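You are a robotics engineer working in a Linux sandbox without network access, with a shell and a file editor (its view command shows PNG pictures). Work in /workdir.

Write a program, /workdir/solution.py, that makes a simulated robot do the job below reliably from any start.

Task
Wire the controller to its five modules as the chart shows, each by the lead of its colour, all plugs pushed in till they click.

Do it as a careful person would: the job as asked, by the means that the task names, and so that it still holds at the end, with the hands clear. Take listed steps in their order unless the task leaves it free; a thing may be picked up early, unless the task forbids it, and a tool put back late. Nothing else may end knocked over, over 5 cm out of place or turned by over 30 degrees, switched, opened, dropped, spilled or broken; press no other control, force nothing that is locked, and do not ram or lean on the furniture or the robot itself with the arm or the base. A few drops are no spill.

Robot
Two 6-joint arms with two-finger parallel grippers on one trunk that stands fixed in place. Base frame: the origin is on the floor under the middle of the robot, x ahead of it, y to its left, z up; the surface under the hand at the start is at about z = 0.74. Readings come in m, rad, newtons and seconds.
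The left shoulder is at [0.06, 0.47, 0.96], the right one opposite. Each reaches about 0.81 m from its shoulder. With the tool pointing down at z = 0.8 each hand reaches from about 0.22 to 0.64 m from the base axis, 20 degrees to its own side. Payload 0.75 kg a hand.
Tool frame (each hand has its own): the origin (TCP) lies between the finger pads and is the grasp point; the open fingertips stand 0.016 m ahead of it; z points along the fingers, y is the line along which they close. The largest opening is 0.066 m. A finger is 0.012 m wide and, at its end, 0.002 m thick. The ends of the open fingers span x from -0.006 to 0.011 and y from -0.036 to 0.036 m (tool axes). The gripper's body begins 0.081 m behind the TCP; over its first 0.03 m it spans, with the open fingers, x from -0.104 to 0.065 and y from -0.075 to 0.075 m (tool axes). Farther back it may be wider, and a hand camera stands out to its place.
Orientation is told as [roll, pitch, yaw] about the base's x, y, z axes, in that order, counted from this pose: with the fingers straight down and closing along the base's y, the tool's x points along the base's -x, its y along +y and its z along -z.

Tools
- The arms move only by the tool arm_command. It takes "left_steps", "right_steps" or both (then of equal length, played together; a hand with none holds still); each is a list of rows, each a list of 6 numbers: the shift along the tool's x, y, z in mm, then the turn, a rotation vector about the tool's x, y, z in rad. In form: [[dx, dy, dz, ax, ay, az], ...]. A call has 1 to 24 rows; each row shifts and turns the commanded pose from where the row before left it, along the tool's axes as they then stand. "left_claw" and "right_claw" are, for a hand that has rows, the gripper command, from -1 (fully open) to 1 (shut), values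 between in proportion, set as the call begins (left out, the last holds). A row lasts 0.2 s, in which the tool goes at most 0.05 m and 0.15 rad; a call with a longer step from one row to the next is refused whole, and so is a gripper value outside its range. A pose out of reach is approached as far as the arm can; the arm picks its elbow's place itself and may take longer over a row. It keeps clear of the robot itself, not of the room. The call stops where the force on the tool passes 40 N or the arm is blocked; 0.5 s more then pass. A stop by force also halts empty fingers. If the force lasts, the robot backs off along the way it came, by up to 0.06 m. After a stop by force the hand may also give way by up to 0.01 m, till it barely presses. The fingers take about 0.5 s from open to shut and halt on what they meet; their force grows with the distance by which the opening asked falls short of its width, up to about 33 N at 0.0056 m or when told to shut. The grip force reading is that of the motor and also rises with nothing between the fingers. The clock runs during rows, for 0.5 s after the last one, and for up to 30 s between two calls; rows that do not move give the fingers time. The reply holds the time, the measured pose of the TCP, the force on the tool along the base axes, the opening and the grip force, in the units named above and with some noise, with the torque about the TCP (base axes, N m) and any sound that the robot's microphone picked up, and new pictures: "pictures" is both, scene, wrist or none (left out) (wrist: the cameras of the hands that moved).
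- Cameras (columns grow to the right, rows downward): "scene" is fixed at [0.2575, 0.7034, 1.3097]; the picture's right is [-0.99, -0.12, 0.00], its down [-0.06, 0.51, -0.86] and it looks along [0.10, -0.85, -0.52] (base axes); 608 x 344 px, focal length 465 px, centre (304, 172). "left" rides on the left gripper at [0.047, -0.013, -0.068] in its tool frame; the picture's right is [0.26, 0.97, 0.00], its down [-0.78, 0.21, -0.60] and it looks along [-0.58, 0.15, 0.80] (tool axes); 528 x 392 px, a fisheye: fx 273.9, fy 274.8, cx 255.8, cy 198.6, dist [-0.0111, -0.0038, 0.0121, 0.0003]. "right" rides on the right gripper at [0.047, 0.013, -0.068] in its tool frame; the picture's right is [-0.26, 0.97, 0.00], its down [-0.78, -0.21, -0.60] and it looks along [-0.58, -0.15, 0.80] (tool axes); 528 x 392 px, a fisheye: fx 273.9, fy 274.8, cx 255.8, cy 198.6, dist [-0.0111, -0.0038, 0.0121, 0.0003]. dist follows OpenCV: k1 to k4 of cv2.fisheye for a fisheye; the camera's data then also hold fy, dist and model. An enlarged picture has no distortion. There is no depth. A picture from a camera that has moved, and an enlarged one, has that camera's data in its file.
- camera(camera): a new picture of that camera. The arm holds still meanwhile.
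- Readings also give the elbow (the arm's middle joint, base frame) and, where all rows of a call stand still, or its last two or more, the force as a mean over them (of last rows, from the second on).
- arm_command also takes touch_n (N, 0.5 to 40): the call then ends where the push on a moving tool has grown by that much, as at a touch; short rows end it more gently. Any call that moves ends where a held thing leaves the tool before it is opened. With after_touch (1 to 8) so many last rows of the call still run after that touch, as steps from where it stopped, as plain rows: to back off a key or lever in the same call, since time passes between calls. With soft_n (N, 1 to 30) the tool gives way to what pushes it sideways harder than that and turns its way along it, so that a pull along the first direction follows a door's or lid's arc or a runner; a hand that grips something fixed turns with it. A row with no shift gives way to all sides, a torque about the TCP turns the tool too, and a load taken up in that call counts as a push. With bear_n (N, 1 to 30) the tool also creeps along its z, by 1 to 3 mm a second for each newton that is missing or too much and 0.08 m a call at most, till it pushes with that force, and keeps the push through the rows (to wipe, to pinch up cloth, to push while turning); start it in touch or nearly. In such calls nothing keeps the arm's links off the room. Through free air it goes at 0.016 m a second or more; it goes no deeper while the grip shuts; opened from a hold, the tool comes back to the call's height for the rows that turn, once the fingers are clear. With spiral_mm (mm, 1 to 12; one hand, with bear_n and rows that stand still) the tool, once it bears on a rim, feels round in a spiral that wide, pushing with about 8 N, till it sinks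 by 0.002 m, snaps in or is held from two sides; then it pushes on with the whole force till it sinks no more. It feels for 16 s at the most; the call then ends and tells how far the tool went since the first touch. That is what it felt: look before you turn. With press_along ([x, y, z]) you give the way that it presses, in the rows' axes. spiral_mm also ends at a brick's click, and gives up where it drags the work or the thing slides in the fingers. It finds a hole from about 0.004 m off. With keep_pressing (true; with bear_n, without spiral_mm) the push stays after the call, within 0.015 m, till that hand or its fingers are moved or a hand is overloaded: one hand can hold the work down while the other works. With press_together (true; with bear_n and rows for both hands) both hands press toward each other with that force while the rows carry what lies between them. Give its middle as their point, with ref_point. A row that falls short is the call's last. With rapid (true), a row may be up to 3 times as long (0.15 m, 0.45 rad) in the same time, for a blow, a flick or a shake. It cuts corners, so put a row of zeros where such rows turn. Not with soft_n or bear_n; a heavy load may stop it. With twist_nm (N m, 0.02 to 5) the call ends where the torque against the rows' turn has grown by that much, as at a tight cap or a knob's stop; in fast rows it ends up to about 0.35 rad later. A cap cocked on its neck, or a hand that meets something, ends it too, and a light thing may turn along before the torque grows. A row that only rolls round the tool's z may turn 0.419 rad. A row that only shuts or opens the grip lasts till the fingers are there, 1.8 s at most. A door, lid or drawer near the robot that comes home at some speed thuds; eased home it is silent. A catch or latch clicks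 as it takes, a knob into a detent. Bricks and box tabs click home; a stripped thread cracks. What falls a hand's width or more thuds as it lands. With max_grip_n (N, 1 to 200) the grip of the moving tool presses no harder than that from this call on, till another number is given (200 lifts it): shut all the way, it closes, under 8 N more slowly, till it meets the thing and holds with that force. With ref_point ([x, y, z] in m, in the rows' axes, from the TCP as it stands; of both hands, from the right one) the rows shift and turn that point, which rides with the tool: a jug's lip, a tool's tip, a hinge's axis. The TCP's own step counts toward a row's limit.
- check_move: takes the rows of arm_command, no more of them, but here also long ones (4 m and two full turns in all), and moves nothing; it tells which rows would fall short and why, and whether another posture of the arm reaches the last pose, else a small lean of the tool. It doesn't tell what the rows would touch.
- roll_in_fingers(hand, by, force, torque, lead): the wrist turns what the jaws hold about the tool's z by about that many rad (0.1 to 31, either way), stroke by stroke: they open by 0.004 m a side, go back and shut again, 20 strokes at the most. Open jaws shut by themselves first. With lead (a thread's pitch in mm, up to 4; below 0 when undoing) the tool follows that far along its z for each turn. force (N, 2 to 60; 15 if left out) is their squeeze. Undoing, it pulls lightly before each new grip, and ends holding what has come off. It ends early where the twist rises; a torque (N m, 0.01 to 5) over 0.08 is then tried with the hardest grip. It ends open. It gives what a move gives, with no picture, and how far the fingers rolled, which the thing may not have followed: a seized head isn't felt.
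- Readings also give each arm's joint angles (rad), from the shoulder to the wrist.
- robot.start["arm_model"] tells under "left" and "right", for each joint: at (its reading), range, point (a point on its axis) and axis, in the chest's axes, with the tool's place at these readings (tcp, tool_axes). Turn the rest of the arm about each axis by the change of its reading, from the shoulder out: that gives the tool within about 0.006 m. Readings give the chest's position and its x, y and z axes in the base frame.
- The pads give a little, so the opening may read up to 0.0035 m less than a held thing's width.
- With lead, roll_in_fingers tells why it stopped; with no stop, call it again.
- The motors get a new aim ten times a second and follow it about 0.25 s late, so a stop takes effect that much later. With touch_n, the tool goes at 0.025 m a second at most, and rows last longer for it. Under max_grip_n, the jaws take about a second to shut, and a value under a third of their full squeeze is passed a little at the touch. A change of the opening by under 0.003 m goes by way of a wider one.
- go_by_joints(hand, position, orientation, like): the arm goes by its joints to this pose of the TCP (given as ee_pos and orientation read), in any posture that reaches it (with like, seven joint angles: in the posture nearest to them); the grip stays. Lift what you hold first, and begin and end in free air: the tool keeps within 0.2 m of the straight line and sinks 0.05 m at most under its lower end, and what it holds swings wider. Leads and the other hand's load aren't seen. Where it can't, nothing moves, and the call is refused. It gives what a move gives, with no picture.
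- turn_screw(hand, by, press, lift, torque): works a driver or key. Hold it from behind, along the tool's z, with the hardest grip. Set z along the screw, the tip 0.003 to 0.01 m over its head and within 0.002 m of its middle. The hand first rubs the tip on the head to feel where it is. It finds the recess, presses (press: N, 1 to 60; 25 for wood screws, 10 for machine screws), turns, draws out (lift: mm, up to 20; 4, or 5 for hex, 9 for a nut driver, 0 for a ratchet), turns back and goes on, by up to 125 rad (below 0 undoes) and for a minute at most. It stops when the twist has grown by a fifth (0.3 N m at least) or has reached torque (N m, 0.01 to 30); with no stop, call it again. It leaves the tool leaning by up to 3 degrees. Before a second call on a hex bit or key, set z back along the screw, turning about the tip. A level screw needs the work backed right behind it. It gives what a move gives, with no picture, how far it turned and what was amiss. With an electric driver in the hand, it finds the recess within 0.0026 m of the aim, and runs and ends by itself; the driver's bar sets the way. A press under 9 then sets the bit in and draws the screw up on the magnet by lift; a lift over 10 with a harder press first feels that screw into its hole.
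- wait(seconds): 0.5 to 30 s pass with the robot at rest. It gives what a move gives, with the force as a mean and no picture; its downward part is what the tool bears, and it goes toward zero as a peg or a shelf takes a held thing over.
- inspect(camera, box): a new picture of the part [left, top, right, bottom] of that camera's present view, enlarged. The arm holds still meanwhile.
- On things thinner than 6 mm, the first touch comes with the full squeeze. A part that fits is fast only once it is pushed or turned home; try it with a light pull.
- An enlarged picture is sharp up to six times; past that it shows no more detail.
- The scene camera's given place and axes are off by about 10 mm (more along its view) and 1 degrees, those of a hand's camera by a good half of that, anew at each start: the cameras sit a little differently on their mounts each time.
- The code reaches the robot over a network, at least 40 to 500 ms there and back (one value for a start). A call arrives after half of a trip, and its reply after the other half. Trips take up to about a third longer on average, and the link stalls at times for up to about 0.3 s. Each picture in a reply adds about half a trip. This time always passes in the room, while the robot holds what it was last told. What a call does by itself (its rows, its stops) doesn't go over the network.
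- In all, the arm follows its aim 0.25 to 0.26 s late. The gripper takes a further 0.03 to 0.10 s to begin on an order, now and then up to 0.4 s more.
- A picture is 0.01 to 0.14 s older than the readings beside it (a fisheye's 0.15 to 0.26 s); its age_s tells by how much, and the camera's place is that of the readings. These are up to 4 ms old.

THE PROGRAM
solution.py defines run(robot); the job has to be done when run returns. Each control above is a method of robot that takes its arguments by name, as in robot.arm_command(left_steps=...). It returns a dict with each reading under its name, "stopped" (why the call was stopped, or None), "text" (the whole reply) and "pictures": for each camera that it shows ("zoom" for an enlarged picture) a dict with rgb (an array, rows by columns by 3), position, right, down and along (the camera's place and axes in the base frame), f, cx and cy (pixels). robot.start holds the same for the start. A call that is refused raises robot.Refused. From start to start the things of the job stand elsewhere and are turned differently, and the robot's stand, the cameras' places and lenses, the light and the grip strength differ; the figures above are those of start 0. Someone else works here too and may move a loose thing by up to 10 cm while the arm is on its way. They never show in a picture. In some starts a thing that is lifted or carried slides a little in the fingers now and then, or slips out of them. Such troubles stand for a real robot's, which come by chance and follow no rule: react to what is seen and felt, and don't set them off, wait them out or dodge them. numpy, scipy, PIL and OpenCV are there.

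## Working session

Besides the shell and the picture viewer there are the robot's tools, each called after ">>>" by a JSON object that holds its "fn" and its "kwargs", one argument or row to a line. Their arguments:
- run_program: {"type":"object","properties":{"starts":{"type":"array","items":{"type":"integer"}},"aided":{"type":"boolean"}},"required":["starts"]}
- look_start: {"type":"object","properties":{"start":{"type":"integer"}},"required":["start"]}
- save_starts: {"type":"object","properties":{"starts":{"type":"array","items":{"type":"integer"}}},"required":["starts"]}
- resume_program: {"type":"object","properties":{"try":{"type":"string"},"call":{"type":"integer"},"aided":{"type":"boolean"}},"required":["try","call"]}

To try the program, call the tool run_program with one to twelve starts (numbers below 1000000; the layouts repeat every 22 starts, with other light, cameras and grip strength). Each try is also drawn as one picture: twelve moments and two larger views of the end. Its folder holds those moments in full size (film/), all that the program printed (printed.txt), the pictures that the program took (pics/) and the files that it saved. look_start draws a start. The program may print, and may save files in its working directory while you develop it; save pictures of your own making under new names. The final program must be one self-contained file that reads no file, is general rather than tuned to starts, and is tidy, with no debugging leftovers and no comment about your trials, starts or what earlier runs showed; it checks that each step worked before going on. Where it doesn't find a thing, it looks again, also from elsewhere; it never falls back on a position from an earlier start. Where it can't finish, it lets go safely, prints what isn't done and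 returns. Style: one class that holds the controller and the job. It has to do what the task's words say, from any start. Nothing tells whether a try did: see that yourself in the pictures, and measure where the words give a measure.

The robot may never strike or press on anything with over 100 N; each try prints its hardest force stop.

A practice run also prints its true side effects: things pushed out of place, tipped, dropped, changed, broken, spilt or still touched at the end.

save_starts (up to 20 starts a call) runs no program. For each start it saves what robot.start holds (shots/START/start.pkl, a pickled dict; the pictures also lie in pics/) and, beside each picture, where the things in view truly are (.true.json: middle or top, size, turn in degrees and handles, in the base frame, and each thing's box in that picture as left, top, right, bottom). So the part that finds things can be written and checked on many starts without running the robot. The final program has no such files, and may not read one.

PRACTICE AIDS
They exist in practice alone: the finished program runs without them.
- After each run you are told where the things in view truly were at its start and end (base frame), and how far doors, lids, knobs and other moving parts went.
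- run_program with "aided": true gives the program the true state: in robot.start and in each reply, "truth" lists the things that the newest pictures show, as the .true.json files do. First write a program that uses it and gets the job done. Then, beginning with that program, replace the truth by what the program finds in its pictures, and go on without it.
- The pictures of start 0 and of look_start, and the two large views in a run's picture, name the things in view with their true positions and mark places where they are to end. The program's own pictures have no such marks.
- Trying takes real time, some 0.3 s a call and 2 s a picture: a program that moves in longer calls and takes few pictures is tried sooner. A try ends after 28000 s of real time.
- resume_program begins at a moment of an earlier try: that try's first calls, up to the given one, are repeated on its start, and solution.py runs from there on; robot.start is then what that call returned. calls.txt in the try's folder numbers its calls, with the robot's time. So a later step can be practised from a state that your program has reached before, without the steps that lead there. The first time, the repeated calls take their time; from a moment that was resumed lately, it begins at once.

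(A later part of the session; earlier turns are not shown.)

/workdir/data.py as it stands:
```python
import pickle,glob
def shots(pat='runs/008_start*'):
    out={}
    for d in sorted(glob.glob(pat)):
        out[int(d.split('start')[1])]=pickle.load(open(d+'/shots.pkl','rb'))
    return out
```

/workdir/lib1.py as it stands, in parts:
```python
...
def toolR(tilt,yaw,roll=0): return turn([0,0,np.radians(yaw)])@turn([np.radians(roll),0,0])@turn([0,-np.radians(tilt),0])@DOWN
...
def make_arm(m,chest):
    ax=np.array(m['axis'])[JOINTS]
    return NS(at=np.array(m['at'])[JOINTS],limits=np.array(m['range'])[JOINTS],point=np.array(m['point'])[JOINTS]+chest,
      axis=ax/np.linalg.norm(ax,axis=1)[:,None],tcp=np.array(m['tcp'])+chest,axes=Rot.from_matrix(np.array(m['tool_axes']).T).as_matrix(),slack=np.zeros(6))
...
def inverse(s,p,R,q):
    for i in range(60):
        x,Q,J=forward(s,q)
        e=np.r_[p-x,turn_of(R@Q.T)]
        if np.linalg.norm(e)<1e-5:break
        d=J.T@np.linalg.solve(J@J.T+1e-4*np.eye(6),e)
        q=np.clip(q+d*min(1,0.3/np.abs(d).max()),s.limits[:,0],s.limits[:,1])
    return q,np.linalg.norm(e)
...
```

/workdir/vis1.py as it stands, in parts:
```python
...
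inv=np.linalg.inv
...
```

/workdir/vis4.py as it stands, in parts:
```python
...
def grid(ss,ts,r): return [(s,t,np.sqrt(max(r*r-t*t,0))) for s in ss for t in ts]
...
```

View /workdir/tmp/m.png

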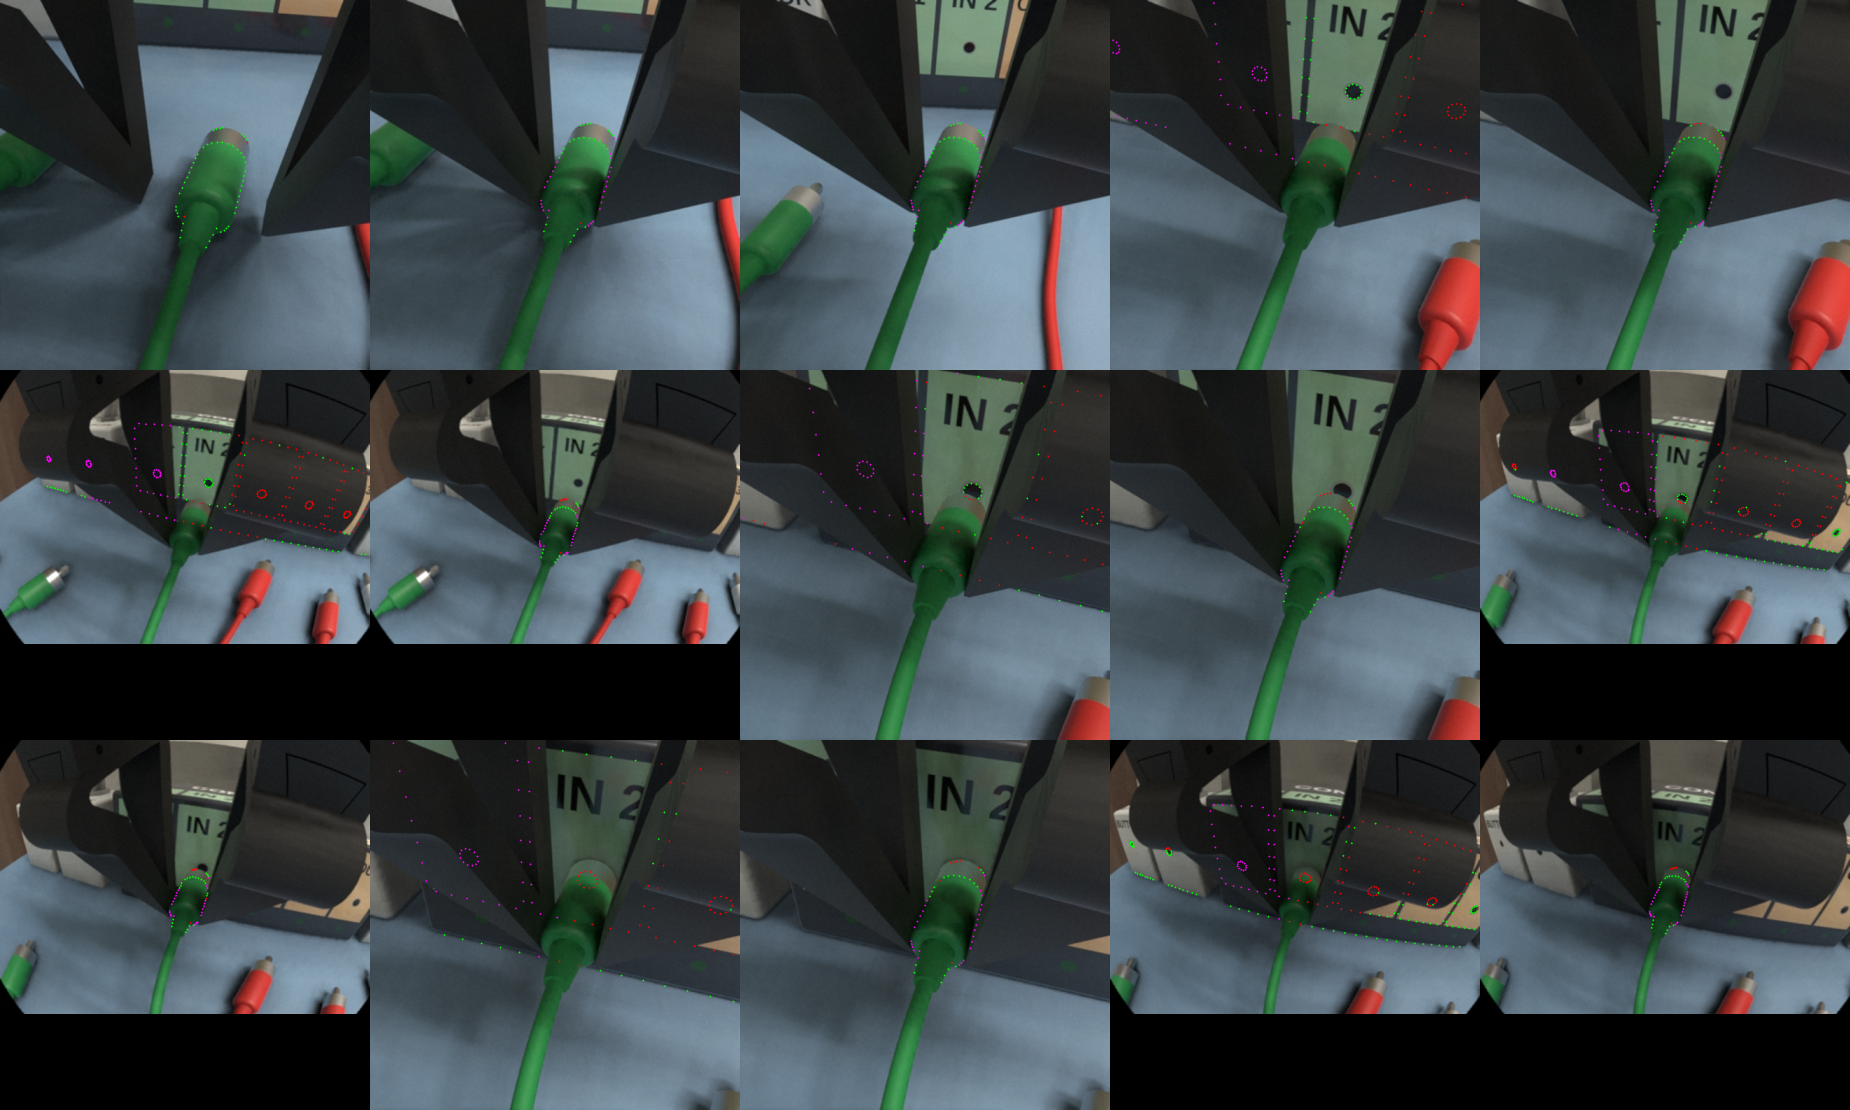

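```bash
cd /workdir && cat > t15.py <<'E'
from vis4 import *
import data
m=data.shots('runs/012_start0')[0][-1]['left'];a=make_arm(m,np.array([0,0,0.96]))
print(a.limits.T, a.at, a.point)
q0=np.array([0.8,0.5,1.6,0,1.0,0.8])
for tilt,roll in ((20,0),(20,12),(20,24),(30,0),(30,12)):
    out=[]
    for y in (0.36,0.3,0.2,0.1,0.05,0.02,0,-0.02,-0.04,-0.06):
        R=toolR(tilt,0,-roll);q,e=inverse(a,np.array([0.504,y,0.78])-R@[0.002,0,0.0115],R,q0)
        out.append(f'{y}:{q[2]:.2f}/{q[4]:.2f}' if e<1e-4 else f'{y}:--')
    print(tilt,roll,' '.join(out))
for x in (0.47,0.42,0.36,0.30,0.25):
  for yaw in (90,45,0,-45,-90,180):
    out=[]
    for y in (0.38,0.3,0.2,0.1,0.05,0,-0.05,-0.1,-0.15):
        R=toolR(20,yaw);s=q0.copy();s[5]=(0.8+np.radians(yaw)+np.pi)%(2*np.pi)-np.pi;q,e=inverse(a,np.array([x,y,0.76]),R,s)
        out.append(f'{y}:{q[2]:.1f}/{q[4]:.1f}/{q[5]:.1f}' if e<1e-4 else f'{y}:--')
    print(x,yaw,' '.join(out))
E
python3 t15.py
```

```text
[[-3.0543 -1.8151  0.0349 -3.0543 -1.8326 -3.0543]
 [ 3.0543  1.2217  3.1067  3.0543  2.1991  3.0543]] [1.0444 0.1927 1.2498 0.001  1.7211 1.0393] [[0.06   0.47   0.9119]
 [0.06   0.47   0.96  ]
 [0.1182 0.3698 1.243 ]
 [0.2179 0.1983 1.2686]
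 [0.2677 0.1126 1.2814]
 [0.2665 0.1145 1.1767]]
20 0 0.36:1.94/0.41 0.3:1.85/0.48 0.2:1.61/0.64 0.1:1.23/0.86 0.05:0.96/1.01 0.02:0.72/1.13 0:0.45/1.26 -0.02:-- -0.04:-- -0.06:--
20 12 0.36:1.98/0.35 0.3:1.91/0.35 0.2:1.72/0.43 0.1:1.41/0.60 0.05:1.19/0.71 0.02:1.03/0.80 0:0.90/0.87 -0.02:0.73/0.95 -0.04:0.48/1.08 -0.06:--
20 24 0.36:2.00/0.44 0.3:1.96/0.37 0.2:1.81/0.31 0.1:1.55/0.37 0.05:1.37/0.45 0.02:1.24/0.51 0:1.14/0.56 -0.02:1.03/0.62 -0.04:0.90/0.68 -0.06:0.73/0.77
30 0 0.36:2.08/0.20 0.3:1.98/0.30 0.2:1.74/0.49 0.1:1.38/0.70 0.05:1.13/0.84 0.02:0.94/0.93 0:0.78/1.02 -0.02:0.55/1.13 -0.04:-- -0.06:--
30 12 0.36:2.12/0.08 0.3:2.05/0.07 0.2:1.84/0.23 0.1:1.53/0.43 0.05:1.33/0.55 0.02:1.18/0.63 0:1.06/0.70 -0.02:0.93/0.77 -0.04:0.76/0.85 -0.06:0.52/0.97
0.47 90 0.38:1.7/0.9/2.2 0.3:1.5/1.1/2.3 0.2:1.2/1.3/2.4 0.1:-- 0.05:-- 0:-- -0.05:-- -0.1:-- -0.15:--
0.47 45 0.38:1.9/0.6/1.6 0.3:1.8/0.7/1.7 0.2:1.5/0.9/1.8 0.1:1.0/1.2/1.8 0.05:0.6/1.4/1.8 0:-- -0.05:-- -0.1:-- -0.15:--
0.47 0 0.38:2.1/0.3/0.6 0.3:2.0/0.4/0.9 0.2:1.7/0.5/1.0 0.1:1.4/0.7/1.1 0.05:1.1/0.9/1.1 0:0.8/1.1/1.1 -0.05:-- -0.1:-- -0.15:--
0.47 -45 0.38:2.0/0.4/-1.2 0.3:2.0/0.4/-0.9 0.2:1.8/0.4/-0.4 0.1:1.5/0.5/-0.1 0.05:1.3/0.7/0.0 0:1.0/0.8/0.1 -0.05:0.6/1.0/0.2 -0.1:-- -0.15:--
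0.47 -90 0.38:1.8/0.8/-1.9 0.3:1.8/0.7/-1.7 0.2:1.6/0.7/-1.5 0.1:1.3/0.8/-1.2 0.05:1.1/0.9/-1.1 0:0.8/1.0/-0.9 -0.05:-- -0.1:-- -0.15:--
0.47 180 0.38:1.5/1.2/-3.0 0.3:1.4/1.3/-2.9 0.2:1.1/1.4/-2.7 0.1:-- 0.05:-- 0:-- -0.05:-- -0.1:-- -0.15:--
0.42 90 0.38:1.9/0.9/2.3 0.3:1.8/1.0/2.4 0.2:1.4/1.2/2.5 0.1:0.9/1.5/2.5 0.05:-- 0:-- -0.05:-- -0.1:-- -0.15:--
0.42 45 0.38:2.1/0.5/1.8 0.3:2.0/0.7/1.9 0.2:1.7/0.9/1.9 0.1:1.3/1.1/1.9 0.05:1.0/1.3/1.9 0:-- -0.05:-- -0.1:-- -0.15:--
0.42 0 0.38:2.3/0.2/0.9 0.3:2.2/0.3/1.1 0.2:1.9/0.5/1.2 0.1:1.6/0.7/1.2 0.05:1.3/0.8/1.2 0:1.0/1.0/1.2 -0.05:0.5/1.2/1.1 -0.1:-- -0.15:--
0.42 -45 0.38:2.2/0.3/-1.4 0.3:2.2/0.3/-1.0 0.2:2.0/0.3/-0.3 0.1:1.7/0.4/0.0 0.05:1.5/0.6/0.1 0:1.2/0.7/0.2 -0.05:0.9/0.8/0.3 -0.1:-- -0.15:--
0.42 -90 0.38:2.1/0.7/-2.0 0.3:2.0/0.6/-1.8 0.2:1.8/0.6/-1.5 0.1:1.6/0.7/-1.2 0.05:1.4/0.7/-1.0 0:1.1/0.8/-0.9 -0.05:0.8/1.0/-0.8 -0.1:-- -0.15:--
0.42 180 0.38:1.7/1.1/-3.0 0.3:1.6/1.2/-2.8 0.2:1.4/1.3/-2.7 0.1:0.9/1.5/-2.5 0.05:-- 0:-- -0.05:-- -0.1:-- -0.15:--
0.36 90 0.38:2.1/0.8/2.4 0.3:2.0/0.9/2.5 0.2:1.7/1.1/2.6 0.1:1.2/1.3/2.6 0.05:0.9/1.5/2.6 0:-- -0.05:-- -0.1:-- -0.15:--
0.36 45 0.38:2.3/0.5/2.0 0.3:2.2/0.6/2.0 0.2:1.9/0.8/2.1 0.1:1.5/1.0/2.0 0.05:1.2/1.2/2.0 0:0.8/1.4/2.0 -0.05:-- -0.1:-- -0.15:--
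0.36 0 0.38:2.5/0.1/1.7 0.3:2.3/0.3/1.5 0.2:2.1/0.4/1.4 0.1:1.7/0.6/1.4 0.05:1.5/0.8/1.4 0:1.2/0.9/1.3 -0.05:0.9/1.1/1.3 -0.1:-- -0.15:--
0.36 -45 0.38:2.5/0.2/-1.8 0.3:2.4/0.1/-1.2 0.2:2.2/0.2/-0.2 0.1:1.9/0.4/0.2 0.05:1.7/0.5/0.3 0:1.4/0.6/0.4 -0.05:1.2/0.7/0.4 -0.1:0.8/0.9/0.4 -0.15:--
0.36 -90 0.38:2.3/0.6/-2.1 0.3:2.2/0.5/-1.9 0.2:2.1/0.5/-1.5 0.1:1.8/0.5/-1.2 0.05:1.6/0.6/-1.0 0:1.4/0.7/-0.9 -0.05:1.1/0.8/-0.7 -0.1:0.7/1.0/-0.6 -0.15:--
0.36 180 0.38:2.0/1.0/-3.0 0.3:1.9/1.0/-2.8 0.2:1.6/1.1/-2.6 0.1:1.3/1.3/-2.5 0.05:1.0/1.4/-2.4 0:-- -0.05:-- -0.1:-- -0.15:--
0.3 90 0.38:2.3/0.7/2.6 0.3:2.2/0.8/2.6 0.2:1.8/1.0/2.7 0.1:1.4/1.3/2.7 0.05:1.1/1.4/2.7 0:0.7/1.6/2.7 -0.05:-- -0.1:-- -0.15:--
0.3 45 0.38:2.5/0.4/2.3 0.3:2.3/0.6/2.2 0.2:2.0/0.8/2.2 0.1:1.6/1.0/2.2 0.05:1.4/1.1/2.1 0:1.0/1.3/2.1 -0.05:-- -0.1:-- -0.15:--
0.3 0 0.38:2.7/0.2/2.5 0.3:2.5/0.3/2.0 0.2:2.2/0.4/1.7 0.1:1.9/0.6/1.6 0.05:1.6/0.7/1.5 0:1.4/0.9/1.5 -0.05:1.1/1.0/1.4 -0.1:0.6/1.3/1.4 -0.15:--
0.3 -45 0.38:2.7/0.2/-2.4 0.3:2.6/0.1/-2.2 0.2:2.3/0.1/0.3 0.1:2.0/0.3/0.5 0.05:1.8/0.4/0.5 0:1.6/0.5/0.5 -0.05:1.3/0.7/0.6 -0.1:1.0/0.8/0.5 -0.15:--
0.3 -90 0.38:2.5/0.5/-2.3 0.3:2.4/0.4/-2.1 0.2:2.2/0.4/-1.6 0.1:2.0/0.4/-1.1 0.05:1.8/0.5/-0.9 0:1.6/0.6/-0.8 -0.05:1.3/0.7/-0.7 -0.1:1.0/0.8/-0.6 -0.15:--
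0.3 180 0.38:2.2/0.8/-3.0 0.3:2.1/0.9/-2.8 0.2:1.9/1.0/-2.6 0.1:1.5/1.1/-2.4 0.05:1.3/1.2/-2.3 0:1.0/1.4/-2.2 -0.05:-- -0.1:-- -0.15:--
0.25 90 0.38:2.5/0.6/2.7 0.3:2.3/0.8/2.7 0.2:1.9/1.0/2.8 0.1:1.5/1.2/2.8 0.05:1.2/1.3/2.8 0:0.9/1.5/2.8 -0.05:-- -0.1:-- -0.15:--
0.25 45 0.38:2.7/0.4/2.5 0.3:2.4/0.6/2.4 0.2:2.1/0.8/2.3 0.1:1.7/1.0/2.3 0.05:1.5/1.1/2.2 0:1.2/1.3/2.2 -0.05:0.7/1.5/2.2 -0.1:-- -0.15:--
0.25 0 0.38:2.8/0.3/2.8 0.3:2.6/0.3/2.3 0.2:2.3/0.4/1.9 0.1:1.9/0.6/1.7 0.05:1.7/0.7/1.7 0:1.5/0.9/1.6 -0.05:1.2/1.0/1.6 -0.1:0.7/1.2/1.5 -0.15:--
0.25 -45 0.38:2.8/0.2/-2.9 0.3:2.7/-0.1/0.1 0.2:2.4/0.1/1.2 0.1:2.1/0.3/0.8 0.05:1.9/0.4/0.8 0:1.7/0.5/0.7 -0.05:1.4/0.6/0.7 -0.1:1.1/0.8/0.7 -0.15:0.7/1.0/0.6
0.25 -90 0.38:2.7/0.4/-2.5 0.3:2.6/0.3/-2.3 0.2:2.4/0.3/-1.7 0.1:2.1/0.3/-1.1 0.05:1.9/0.4/-0.9 0:1.7/0.5/-0.7 -0.05:1.5/0.6/-0.6 -0.1:1.2/0.7/-0.5 -0.15:0.7/0.9/-0.4
0.25 180 0.38:2.4/0.7/-2.9 0.3:2.3/0.8/-2.8 0.2:2.0/0.9/-2.6 0.1:1.7/1.0/-2.4 0.05:1.4/1.1/-2.3 0:1.2/1.2/-2.2 -0.05:0.8/1.4/-2.1 -0.1:-- -0.15:--
```

```bash
mkdir -p /workdir/src && cd /workdir/src && cat > a_head.py <<'E'
"""Wires the controller to its five modules, one lead after the other.

Everything is measured with the wrist cameras, in the bench frame: its origin is
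on the bench below socket OUT 1, x points into the modules' faces, y left, z up.
A plug's frame has its origin at the plug's middle and x toward the pin.
"""
import itertools
from collections import Counter
from types import SimpleNamespace as Record

import cv2
import numpy as np
from numpy.linalg import inv, norm
from scipy.spatial import ConvexHull
from scipy.spatial.transform import Rotation

MM = 0.001
X, Y, Z = np.eye(3)

# The wiring chart, in the order of work.
CHART = {"black": ("OUT 3", "VALVE"), "red": ("OUT 2", "MOTOR"), "yellow": ("OUT 1", "LAMP"),
         "green": ("BUTTON", "IN 2"), "white": ("SENSOR", "IN 1")}
# Shapes of the parts. Sockets are given by their y in mm.
SOCKETS = {"BUTTON": 214.5, "SENSOR": 150, "IN 1": 80, "IN 2": 40, "OUT 1": 0,
           "OUT 2": -40, "OUT 3": -80, "VALVE": -148, "LAMP": -210, "MOTOR": -272}
SOCKET_HEIGHT = 40 * MM
PLUG_RADIUS = 7.5 * MM
PIN_TIP = 25 * MM * X
PIN_LENGTH = 10 * MM
CABLE_LENGTH = 0.345
PAINT = {"green": (0.55, 1.15, 0.35), "white": (2.0, 1.6, 1.35), "black": (-1, -1, -1),
         "yellow": (2.1, 1.3, 0.25), "red": (1.9, 0.4, 0.3)}
GREY = np.ones(3) / 3

# The arms: joints in use, their sag and friction band (rad), and the spread of their
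# errors (six joint offsets, the tool's offset, the base's place in the bench frame).
JOINTS = [0, 1, 3, 4, 5, 6]
SAG = np.array([0, -0.019, -0.010, 0, 0, 0])
BAND = np.array([0.0045, 0.013, 0.008, 0.002, 0.002, 0.003])
EASY_POSTURE = np.array([0.8, 0.5, 1.6, 0, 1.0, 0.8])
ERROR_GUESS = np.r_[np.zeros(9), -0.52, -0.05, -0.74]
ERROR_SPREAD = np.r_[0.015, 0.012, 0.014, 0.045, 0.03, 0.04, [0.003] * 3, 0.01, 0.2, 0.005]
FULL_OPENING = 0.066
FINGERS_DOWN = np.diag([-1.0, 1.0, -1.0])

CARRY_HEIGHT = 0.09
HOVER = 0.038
HOVER_BOX = [135, 15, 385, 265]
GRIP_BOX = [150, 55, 390, 295]
# Cells of the top view of the bench.
CELL = 2 * MM
CELLS = np.stack(np.meshgrid(np.arange(-0.33, -0.004, CELL), np.arange(-0.36, 0.3, CELL), [0],
                             indexing="ij"), -1)[:, :, 0]


# ---------------------------------------------------------------- geometry

def unit(v):
    return v / (norm(v, axis=-1, keepdims=True) + 1e-12)


def ramp(v, low, high):
    return np.clip((v - low) / (high - low), 0, 1)


def turn(vector):
    return cv2.Rodrigues(np.asarray(vector, float))[0]


def turn_of(rotation):
    return Rotation.from_matrix(rotation).as_rotvec()


def pose(rotation, place):
    result = np.eye(4)
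    result[:3, :3], result[:3, 3] = rotation, place
    return result


def apply(frame, points):
    return points @ frame[:3, :3].T + frame[:3, 3]


def shifted(frame, by):
    return pose(frame[:3, :3], frame[:3, 3] + by)


def nudged(frame, x):
    """The frame shifted by x[:3] and turned by x[3:], along its own axes."""
    return frame @ pose(turn(x[3:]), x[:3])


def swung(frame, x):
    """The frame shifted by x[:3] and turned about its origin by x[3:], along the outer axes."""
    return pose(turn(x[3:]) @ frame[:3, :3], frame[:3, 3] + x[:3])


def gap(frame, goal):
    """The x for which swung(frame, x) is the goal."""
    return np.r_[goal[:3, 3] - frame[:3, 3], turn_of(goal[:3, :3] @ frame[:3, :3].T)]


def tilted(degrees):
    """The tool's axes with the fingers tilted forward from straight down."""
    return turn(-np.radians(degrees) * Y) @ FINGERS_DOWN


def lying(x, y, yaw):
    return pose(turn(yaw * Z), [x, y, PLUG_RADIUS])


def socket_place(name):
    return np.array([0, SOCKETS[name] * MM, SOCKET_HEIGHT])


def at_socket(name, standoff, roll=0.0):
    """A plug in line with a socket, the tip of its pin that far from the face."""
    return pose(turn(roll * X), socket_place(name) - PIN_TIP - standoff * X)


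def in_loop(colour, points, margin=0.022):
    """Whether points lie where this lead will hang once both its ends are in."""
    low, high = sorted(SOCKETS[name] * MM for name in CHART[colour])
    depth = 0.04 + (CABLE_LENGTH - 0.57 * (high - low)) / 2
    return (points[..., 0] > -depth - margin) & (abs(points[..., 1] - (low + high) / 2) < (high - low) / 2 + margin)


def grip_frame(tilt, depth=3.8 * MM):
    """The plug in the tool's frame, gripped by its body with the fingertips that far below its axis."""
    return inv(pose(tilted(tilt), np.array([-3.5 * MM, 0, -depth]) - tilted(tilt) @ [3 * MM, 0, 16 * MM]))


def hand_is_clear(tool, opening):
    """Whether the hand keeps off the modules, their knobs and the chart."""
    w = opening / 2 / MM
    half = np.array([(-2, w, 16), (8, w + 2, 16), (-13, w + 3, -14), (-4, w + 15, -14), (14, w + 15, -14),
                     (-19, w + 5, -32), (-10, w + 25, -32), (-26, w + 6, -50), (-15, w + 38, -50),
                     (20, w + 38, -50), (-30, 75, -81), (30, 75, -81), (-104, 25, -81), (70, 35, -60)])
    x, y, z = apply(tool, np.vstack([half, half * [1, -1, 1]]) * MM).T
    return not np.any((abs(y + 0.03) < 0.285) & ((x > -0.003) & (z < 0.09) | (x > 0.01) & (z < 0.108) | (x > 0.072)))


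# ---------------------------------------------------------------- kinematics

def make_arm(name, model, chest):
    return Record(name=name, side=1 if name == "left" else -1, at=np.array(model["at"])[JOINTS],
                  limits=np.array(model["range"])[JOINTS], points=np.array(model["point"])[JOINTS] + chest,
                  axes=unit(np.array(model["axis"])[JOINTS]),
                  tool=pose(Rotation.from_matrix(np.array(model["tool_axes"]).T).as_matrix(), model["tcp"] + chest),
                  errors=ERROR_GUESS.copy(), sightings=[], mount=nominal_mount(name), balance=np.ones(3),
                  slack=np.zeros(6), opening=FULL_OPENING, resting=False)


def forward(arm, q, errors=np.zeros(12)):
    """The tool's pose and Jacobian: as read in the base frame or, with the arm's errors, in the bench frame."""
    frame, points, axes = pose(np.eye(3), errors[9:]), [], []
    for point, axis, angle in zip(arm.points, arm.axes, q + errors[:6] - arm.at):
        points.append(apply(frame, point))
        axes.append(frame[:3, :3] @ axis)
        rotation = turn(axis * angle)
        frame = frame @ pose(rotation, point - rotation @ point)
    frame = frame @ arm.tool @ pose(np.eye(3), errors[6:9])
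    return frame, np.vstack([np.cross(axes, frame[:3, 3] - points).T, np.transpose(axes)])


def inverse(arm, goal, q, errors=np.zeros(12)):
    """The joint angles near q that come closest to the goal, and what is left of the way."""
    for _ in range(40):
        frame, jacobian = forward(arm, q, errors)
        miss = gap(frame, goal)
        if norm(miss) < 2e-5:
            break
        step = jacobian.T @ np.linalg.solve(jacobian @ jacobian.T + 1e-4 * np.eye(6), miss)
        q = q + step * min(1, 0.4 / abs(step).max())
    return q, norm(miss)


def posture(arm, goal, bend=0.7):
    """Joint angles for a tool pose in the bench frame; None near a limit or with elbow or wrist too straight."""
    q, miss = inverse(arm, goal, EASY_POSTURE, arm.errors)
    q[5] = (q[5] + np.pi) % (2 * np.pi) - np.pi
    within = np.all((q > arm.limits[:, 0] + 0.06) & (q < arm.limits[:, 1] - 0.06))
    return q if miss < 1e-3 and within and q[2] > bend and q[4] > 0.2 else None


def rows_between(arm, start, end):
    """Rows for a straight way between two postures, turning as the joints do."""
    first, last = forward(arm, start)[0], forward(arm, end)[0]
    for count in itertools.count(1):
        frames = [pose(forward(arm, start + (end - start) * k)[0][:3, :3], first[:3, 3] * (1 - k) + last[:3, 3] * k)
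                  for k in np.linspace(0, 1, count + 1)]
        steps = [inv(a) @ b for a, b in zip(frames, frames[1:])]
        rows = np.array([np.r_[step[:3, 3] / MM, turn_of(step[:3, :3])] for step in steps])
        if norm(rows[:, :3], axis=1).max() < 32 and norm(rows[:, 3:], axis=1).max() < 0.13:
            return rows.tolist()


def estimate_errors(arm):
    """The arm's errors that best explain where its camera was seen to be."""
    errors = arm.errors.copy()
    for _ in range(3):
        normal, right = np.diag(ERROR_SPREAD ** -2.0), (ERROR_GUESS - errors) / ERROR_SPREAD ** 2
        for q, camera, covariance in arm.sightings:
            tool, jacobian = forward(arm, q, errors)
            jacobian[:3] += np.cross(jacobian[3:].T, tool[:3, :3] @ arm.mount[:3, 3]).T
            jacobian = np.c_[jacobian, np.r_[np.c_[tool[:3, :3], np.eye(3)], np.zeros((3, 6))]]
            weighted = jacobian.T @ inv(covariance + np.diag([1 * MM] * 3 + [0.007] * 3) ** 2)
            normal, right = normal + weighted @ jacobian, right + weighted @ gap(tool @ arm.mount, camera)
        errors += np.linalg.solve(normal, right)
    return errors
E
cat > b_vision.py <<'E'


# ---------------------------------------------------------------- pictures

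def nominal_mount(name):
    side = 1 if name == "left" else -1
    along, right = unit(np.array([-0.577, 0.153 * side, 0.802])), np.array([0.256 * side, 0.967, 0])
    right = unit(right - along * (right @ along))
    return pose(np.c_[right, np.cross(along, right), along], [0.0476, -0.0127 * side, -0.0678])


def project(view, points):
    """Pixels of points in the camera's frame."""
    x, y, z = np.moveaxis(points, -1, 0)
    if view.dist is None:
        scale = 1 / np.maximum(z, 1e-3)
    else:
        radius = np.hypot(x, y) + 1e-9
        angle = np.arctan2(radius, z)
        scale = angle * np.polyval([*view.dist[::-1], 1], angle ** 2) / radius
    return np.stack([view.cx + view.f * x * scale, view.cy + view.fy * y * scale], -1)


def pixel_rays(view):
    height, width = view.rgb.shape[:2]
    u, v = np.meshgrid((np.arange(width) - view.cx) / view.f, (np.arange(height) - view.cy) / view.fy)
    if view.dist is None:
        return unit(np.dstack([u, v, np.ones_like(u)]))
    radius, angles = np.hypot(u, v) + 1e-9, np.linspace(0, 1.5, 200)
    angle = np.interp(radius, angles * np.polyval([*view.dist[::-1], 1], angles ** 2), angles)
    return np.dstack([u / radius * np.sin(angle), v / radius * np.sin(angle), np.cos(angle)])


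def sample(image, pixels):
    flat = pixels.reshape(-1, 2).astype(np.float32)
    padded = np.vstack([flat, np.zeros((-len(flat) % 1024, 2), np.float32)]).reshape(-1, 1024, 2)
    values = cv2.remap(image, padded, None, cv2.INTER_LINEAR, borderMode=cv2.BORDER_REPLICATE)
    return values.reshape(-1, *image.shape[2:])[:len(flat)].reshape(*pixels.shape[:-1], *image.shape[2:])


def visible(view, pixels, margin=2):
    size = np.array(view.rgb.shape[1::-1]) - 1
    return np.all((pixels > margin) & (pixels < size - margin), -1) & (sample(view.hidden, pixels) == 0)


def read_map(view, name, points, unseen):
    """The share of one colour class where points of the bench frame appear."""
    pixels = project(view, apply(inv(view.camera), points))
    return np.where(visible(view, pixels), sample(view.maps[name], pixels), unseen)


def edge_line(start, end, count, outward):
    """Edge samples (given in mm): each a point, a second one along the edge and a third one outward."""
    start, end = np.array(start, float), np.array(end, float)
    points = start + np.outer((np.arange(count) + 0.5) / count, end - start)
    return np.stack([points, points + 0.2 * unit(end - start), points + 0.2 * unit(np.array(outward))], 1) * MM


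def find_edges(view, samples, colours, reach):
    """Looks across each sample for the nearest strong drop of its colour: found, visible, where, normal."""
    pixels = project(view, samples)
    centre, along = pixels[:, 0], unit(pixels[:, 1] - pixels[:, 0])
    normal = np.c_[along[:, 1], -along[:, 0]]
    normal *= np.sign(((pixels[:, 2] - centre) * normal).sum(1))[:, None]
    offsets, blur = np.arange(-reach - 1, reach + 2.0), max(1.0, reach / 8)
    strip = sample(cv2.GaussianBlur(view.rgb, (0, 0), blur), centre[:, None] + offsets[:, None] * normal[:, None])
    value = (strip * colours[:, None]).sum(2)
    drop = (value[:, :-2] - value[:, 2:]) / (strip.mean((1, 2))[:, None] + 20) * blur
    peak = (drop[:, 1:-1] >= drop[:, :-2]) & (drop[:, 1:-1] >= drop[:, 2:])
    best = np.argmax(peak * drop[:, 1:-1] * np.exp(-(offsets[2:-2] / reach) ** 2), 1)
    before, top, after = (drop[np.arange(len(best)), best + k] for k in range(3))
    offset = offsets[best + 2] + 0.5 * (before - after) / np.minimum(before - 2 * top + after, -1e-6)
    seen = visible(view, centre, reach / 2 + 2) & (samples[:, 0, 2] > 0)
    return seen & (top >= np.maximum(before, after)) & (top > 0.03), seen, centre + normal * offset[:, None], normal


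def fit_edges(models, spread, reaches, sigma=1.0):
    """Fits six pose numbers, zero at first and of the given spread, to edges in pictures.

    Each model is (view, function from the numbers to edge samples in the camera's frame, edge colours).
    """
    x = np.zeros(6)
    for reach in reaches:
        edges = [find_edges(view, outline(x), colours, max(3, int(reach))) for view, outline, colours in models]
        found, seen, where, normal = (np.concatenate(part) for part in zip(*edges))

        def misses(y):
            pixels = np.concatenate([project(view, outline(y)[:, 0]) for view, outline, _ in models])
            return np.where(found, ((pixels - where) * normal).sum(1), 1e3)

        miss, step = misses(x), np.zeros(6)
        jacobian = np.stack([(misses(x + d) - miss) / 0.01 for d in np.diag(spread * 0.01)], 1)
        for scale in np.geomspace(max(reach, sigma), max(sigma, reach / 5), 6):
            weighted = jacobian.T / (2 * scale * (1 + ((miss + jacobian @ step) / scale) ** 2)) ** 2
            information = weighted @ jacobian + np.eye(6)
            step = -np.linalg.solve(information, weighted @ miss + x / spread)
        x = x + step * spread
    on_edge = abs(miss + jacobian @ step) < 1.5 * sigma
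    return Record(x=x, covariance=inv(information) * np.outer(spread, spread), on_edge=on_edge,
                  hits=on_edge.sum(), share=on_edge.sum() / max(1, seen.sum()))


# ---------------------------------------------------------------- the fingers

def finger_lines(opening, side):
    """A finger's tip edge, front edge and outer rear edge in the tool's frame (mm)."""
    w = opening / 2 / MM
    lines = [((3.5, w - 0.08, 16.09), (-2.15, w - 0.17, 15.91), 8, (0, 0, 1)),
             ((-2.15, w - 0.17, 15.91), (-13.06, w + 2.88, -14), 14, (-1, 0, 0)),
             ((7.4, w + 2.2, 16), (13.57, w + 14.99, -14), 14, (1, 0.3, 0.5))]
    flip = np.array([1, side, 1])
    return [(start * flip, end * flip, count, outward * flip) for start, end, count, outward in lines]


def fit_mount(views, mount):
    """Where the camera sits on the hand, from the fingers' outlines."""
    def model(view):
        edges = np.concatenate([edge_line(*line) for side in (-1, 1) for line in finger_lines(view.opening, side)])
        return view, lambda x: apply(inv(nudged(mount, x)), edges), np.tile(-GREY, (len(edges), 1))

    fit = fit_edges([model(view) for view in views], np.repeat([4 * MM, 0.007], 3), (40, 30, 20, 12, 6, 4))
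    fit.mount = nudged(mount, fit.x)
    return fit


def finger_mask(view, mount):
    """The pixels that show a finger or lie outside the lens's circle."""
    hidden = view.rays[..., 2] < np.cos(1.07)
    flat = view.rays[..., :2] / np.maximum(view.rays[..., 2:], 0.1)
    for side in (-1, 1):
        _, front, rear = finger_lines(view.opening, side)
        inner = rear[0] - side * 2.3 * Y, rear[1] - side * 13.5 * Y
        corners = apply(inv(mount), np.array([front[:2], rear[:2], inner]) * MM)
        tips, roots = np.moveaxis(corners[..., :2] / corners[..., 2:], 1, 0)
        sides = ConvexHull(np.vstack([tips, tips + 12 * (roots - tips)])).equations
        hidden |= np.all(flat @ sides[:, :2].T + sides[:, 2] < 0.012, -1)
    return hidden.astype(np.uint8)


# ---------------------------------------------------------------- the modules

def is_port(name):
    return name.startswith(("IN", "OUT"))


def face_edges():
    """Edge samples of the holes, the controller's panels and the feet, their colours, and the holes' names."""
    parts, angles = [], (np.arange(12) + 0.5) * np.pi / 6
    radial = np.c_[0 * angles, np.cos(angles), np.sin(angles)]
    for name, y in SOCKETS.items():
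        rim = socket_place(name) / MM + 3.2 * radial
        parts.append((np.stack([rim, rim + 0.2 * np.cross(X, radial), rim + 0.2 * radial], 1) * MM, -GREY, name))
        if is_port(name):
            for side, z in ((-1, 21.9), (1, 78.1)):
                parts.append((edge_line((0, y + side * 18.5, 21.9), (0, y + side * 18.5, 78.1), 7, side * Y), GREY, ""))
                parts.append((edge_line((0, y - 18.5, z), (0, y + 18.5, z), 6, side * Z), GREY, ""))
            parts.append((edge_line((0, y - 20, -0.2), (0, y + 20, -0.2), 5, -Z), -GREY, ""))
        else:
            parts.append((edge_line((0, y - 22, 1.4), (0, y + 22, 1.4), 8, -Z), (1, 0, -0.4), ""))
    samples, colours, names = zip(*parts)
    counts = [len(part) for part in samples]
    return np.concatenate(samples), np.repeat(colours, counts, 0), np.repeat(names, counts)


def fit_faces(view, camera, spread, reaches):
    """The camera's pose in the bench frame, from the edges on the modules' faces."""
    samples, colours, names = face_edges()
    model = view, lambda x: apply(inv(swung(camera, x)), samples), colours
    fit = fit_edges([model], np.repeat(spread, 3), np.array(reaches) * view.f / 274)
    fit.camera, fit.holes = swung(camera, fit.x), Counter(names[fit.on_edge])
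    return fit


def tones(rgb):
    """Brightness, warmth and greenness; light and colour cast only add to them."""
    red, green, blue = np.moveaxis(np.log(rgb + 6.0), -1, 0)
    return np.stack([(red + green + blue) / 3, red - blue, green - (red + blue) / 2], -1)


def search_faces(view, span):
    """Finds the row of modules by its colours, up to span to either side of where it is expected."""
    y, z = (grid.ravel() for grid in np.meshgrid(np.arange(-298, 243, 6.0), np.arange(-18, 76, 6.0)))
    paint = np.where(z[:, None] < 2, (90, 120, 150), (35, 40, 50))
    for name, middle in SOCKETS.items():
        if is_port(name):
            paint[(abs(y - middle) < 20.1) & (z > 22)] = (100, 150, 115) if name[0] == "I" else (160, 130, 100)
        else:
            paint[(abs(y - middle) < 28) & (z > 2)] = (140, 143, 145)
    points, stress = np.c_[0 * y, y, z] * MM, (0.4, 1, 2)
    image = (tones(cv2.GaussianBlur(view.rgb, (0, 0), view.f / 140)) * stress).astype(np.float32)
    slides, guesses = np.arange(-span, span, 0.006), []
    for pitch, roll in itertools.product(np.radians(np.arange(-8, 8.1, 1.6)), np.radians(np.arange(-7.5, 7.6, 3))):
        camera = swung(view.camera, np.array([0, 0, 0, roll, pitch, 0]))
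        seen = apply(inv(camera), points - slides[:, None, None] * Y)
        pixels = project(view, seen)
        weight = (visible(view, pixels) / (norm(seen, axis=-1) + 0.1) ** 2 + 1e-9)[..., None]
        a, b = ((v - (v * weight).sum(1, keepdims=True) / weight.sum(1, keepdims=True)) * np.sqrt(weight)
                for v in (sample(image, pixels), tones(paint) * stress))
        match = (a * b).sum((1, 2)) / (norm(a, axis=(1, 2)) * norm(b, axis=(1, 2)) + 1e-9)
        match *= np.minimum(1, (weight > 1e-6).sum((1, 2)) / 250)
        guesses += [(score, slide, camera) for score, slide in zip(match, slides)]
    fits = []
    while guesses and len(fits) < 4:
        _, slide, camera = max(guesses, key=lambda guess: guess[0])
        guesses = [guess for guess in guesses if abs(guess[1] - slide) > 0.013]
        fit = Record(camera=shifted(camera, slide * Y))
        for reaches in ((12, 12, 10, 8, 6), (10, 8, 6, 4), (6, 4, 3)):
            fit = fit_faces(view, fit.camera, (12 * MM, 0.05), reaches)
        fits.append(fit)
    return max(fits, key=lambda fit: fit.hits * fit.share ** 2)


# ---------------------------------------------------------------- the leads

def classify(view):
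    """Gives the view a map for the bare bench and for each lead's colour, judged against the bench."""
    rgb = cv2.GaussianBlur(view.rgb, (0, 0), max(0.7, view.f / 400))
    light, warm, green = np.moveaxis(tones(rgb), -1, 0)
    rays, eye = view.rays @ view.camera[:3, :3].T, view.camera[:3, 3]
    x, y, _ = np.moveaxis(eye + rays * eye[2] / np.maximum(-rays[..., 2:], 1e-3), -1, 0)
    shown = view.hidden == 0
    on_bench = shown & (abs(x + 0.163) < 0.158) & (abs(y + 0.04) < 0.32)
    if on_bench.sum() < 500:
        on_bench = shown
    bare = on_bench & (abs(warm - np.percentile(warm[on_bench], 25)) < 0.1)
    warm, green = warm - np.median(warm[bare]), green - np.median(green[bare])
    dull = ramp(abs(green), 0.2, 0.1)
    bench = ramp(abs(warm), 0.2, 0.1) * dull
    weight, size = cv2.erode(bench * on_bench, np.ones((3, 3))) + 1e-6 * on_bench, (int(view.f / 9) | 1,) * 2
    total, count = (cv2.blur(cv2.blur(v, size), size) for v in (light * weight, weight))
    light = light - total / (count + 1e-12)
    grey = ramp(warm, 0.08, 0.2) * ramp(warm, 0.8, 0.6) * dull
    maps = {"green": ramp(green, 0.15, 0.35) * ramp(warm, 0.7, 0.5),
            "yellow": ramp(warm, 0.6, 1.0) * ramp(green, 0, 0.15),
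            "red": ramp(warm, 0.5, 0.8) * ramp(green, -0.1, -0.25),
            "white": grey * ramp(light, 0, 0.25),
            "black": np.maximum(grey * ramp(light, -0.05, -0.35), dull * ramp(warm, 0.7, 0.5) * ramp(light, -0.6, -0.9)),
            "bench": bench}
    view.maps = {name: image.astype(np.float32) for name, image in maps.items()}
    view.bench = np.median(rgb[bare], 0)


def plug_likeness(view, colour, centres, axes):
    """How well plugs with these centres and axes match the colour maps, 1 at best."""
    facing = view.camera[:3, 3] - centres
    facing = unit(facing - axes * (facing * axes).sum(-1, keepdims=True))
    frames = np.stack([axes, np.cross(axes, facing), facing], -2)

    def share(lengths, widths, radius=0, name=colour, unseen=0.3):
        spots = [(s, t, np.sqrt(max(radius ** 2 - t * t, 0))) for s in lengths for t in widths]
        values = read_map(view, name, centres[:, None] + np.array(spots) * MM @ frames, unseen)
        return values.reshape(-1, len(lengths), len(widths))

    body = share((-13, -9, -4, 0, 4), (-5, 0, 5), 7.5, unseen=0.1).mean((1, 2))
    cone = share((-18, -21, -24, -27), (0,), 2).mean((1, 2))
    cable = share((-31, -35, -39), (-3, 0, 3)).max(2).mean(1)
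    collar = 1 - (share((9, 12), (-3, 0, 3), 7, "bench") + 0.5 * share((9, 12), (-3, 0, 3), 7)).mean((1, 2))
    beside = share((-12, -8, -4, 0, 4), (-10.5, 10.5)).mean((1, 2))
    neck = share((-21, -24, -27), (-7, 7)).mean((1, 2))
    ahead = share((29, 33, 37), (-2, 2)).mean((1, 2))
    return (3 * body + cone + cable + collar - 1.5 * beside - neck - ahead) / 6


def find_plugs(view, colour):
    """The plugs of one colour that lie on the bench in this view."""
    points, eye = CELLS + PLUG_RADIUS * Z, view.camera[:3, 3]
    near = norm(points - eye, axis=-1) < 2 * eye[2]
    blobs = cv2.GaussianBlur(read_map(view, colour, points, 0) * near, (0, 0), 4.5 * MM / CELL)
    steps = np.arange(-4.5, 4.6, 1.5) * MM
    dx, dy, yaw = (grid.ravel() for grid in np.meshgrid(steps, steps, np.radians(np.arange(-180, 180, 10))))
    axes, plugs = np.c_[np.cos(yaw), np.sin(yaw), 0 * yaw], []
    while blobs.max() > 0.5 and len(plugs) < 10:
        peak = points[np.unravel_index(np.argmax(blobs), blobs.shape)]
        blobs[norm(points - peak, axis=-1) < 13 * MM] = 0
        centres = peak + np.c_[dx, dy, 0 * dx] + 5 * MM * axes
        scores = plug_likeness(view, colour, centres, axes)
        best = np.argmax(scores)
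        plugs.append(Record(colour=colour, frame=lying(*centres[best, :2], yaw[best]), score=scores[best]))
    return [plug for plug in plugs if plug.score > 0.45]


def plug_outline(plug):
    """Edge samples of a plug posed in the camera's frame, and their kinds: body, band, nose."""
    centre, axis = plug[:3, 3], plug[:3, 0]
    facing = axis * (centre @ axis) - centre
    distance, facing = max(norm(facing) / MM, 8), unit(facing)

    def spots(s, radius, angle):
        ring = np.outer(np.cos(angle), facing) + np.outer(np.sin(angle), np.cross(axis, facing))
        return centre + (np.outer(s, axis) + np.reshape(radius, (-1, 1)) * ring) * MM

    parts = []
    for side, (ends, radii, count) in itertools.product((-1, 1), (((-12, 5), (7.3, 7.3), 9), ((-18, -24), (4, 3.1), 4))):
        s, radius = np.linspace(*ends, count), np.linspace(*radii, count)
        angle, slope = side * np.arccos(radius / distance), np.diff(radii) / np.diff(ends)
        parts.append((spots(s, radius, angle), spots(s + 0.2, radius + 0.2 * slope, angle),
                      spots(s, radius + 0.2, angle), [0] * count))
    flanks = np.outer([-1, 1], np.linspace(0, 0.45, 4)) + [[-0.45], [0.45]]
    for s, radius, angle, kind in ((6.1, 7.1, np.linspace(-1.1, 1.1, 11), 1), (14.5, 6.8, flanks.ravel(), 2),
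                                   (-14.8, 6.9, np.pi + (flanks + [[-0.5], [0.5]]).ravel(), 0)):
        parts.append((spots(s, radius, angle), spots(s, radius, angle + 0.02),
                      spots(s + 0.2 * np.sign(s), radius, angle), [kind] * len(angle)))
    *points, kinds = (np.concatenate(part) for part in zip(*parts))
    return np.stack(points, 1), kinds


def fit_plug(view, frame, colour, spread):
    """Refines a plug's pose by its outline."""
    paint, seen = np.array(PAINT[colour], float), inv(view.camera) @ frame
    body = unit(paint if colour == "black" else paint - paint.mean())
    colours = np.array([body, unit(GREY) if colour == "white" else body, unit(X - Z)]) / view.balance
    model = view, lambda x: plug_outline(nudged(seen, x))[0], colours[plug_outline(seen)[1]]
    scale = view.f * MM / norm(seen[:3, 3])
    fit = fit_edges([model], np.array(spread), scale * np.array([6, 4.5, 3.5, 2.5, 1.5, 1]), max(1, 0.3 * scale))
    fit.frame = nudged(frame, fit.x)
    return fit
E
```

```text
(no output)
```

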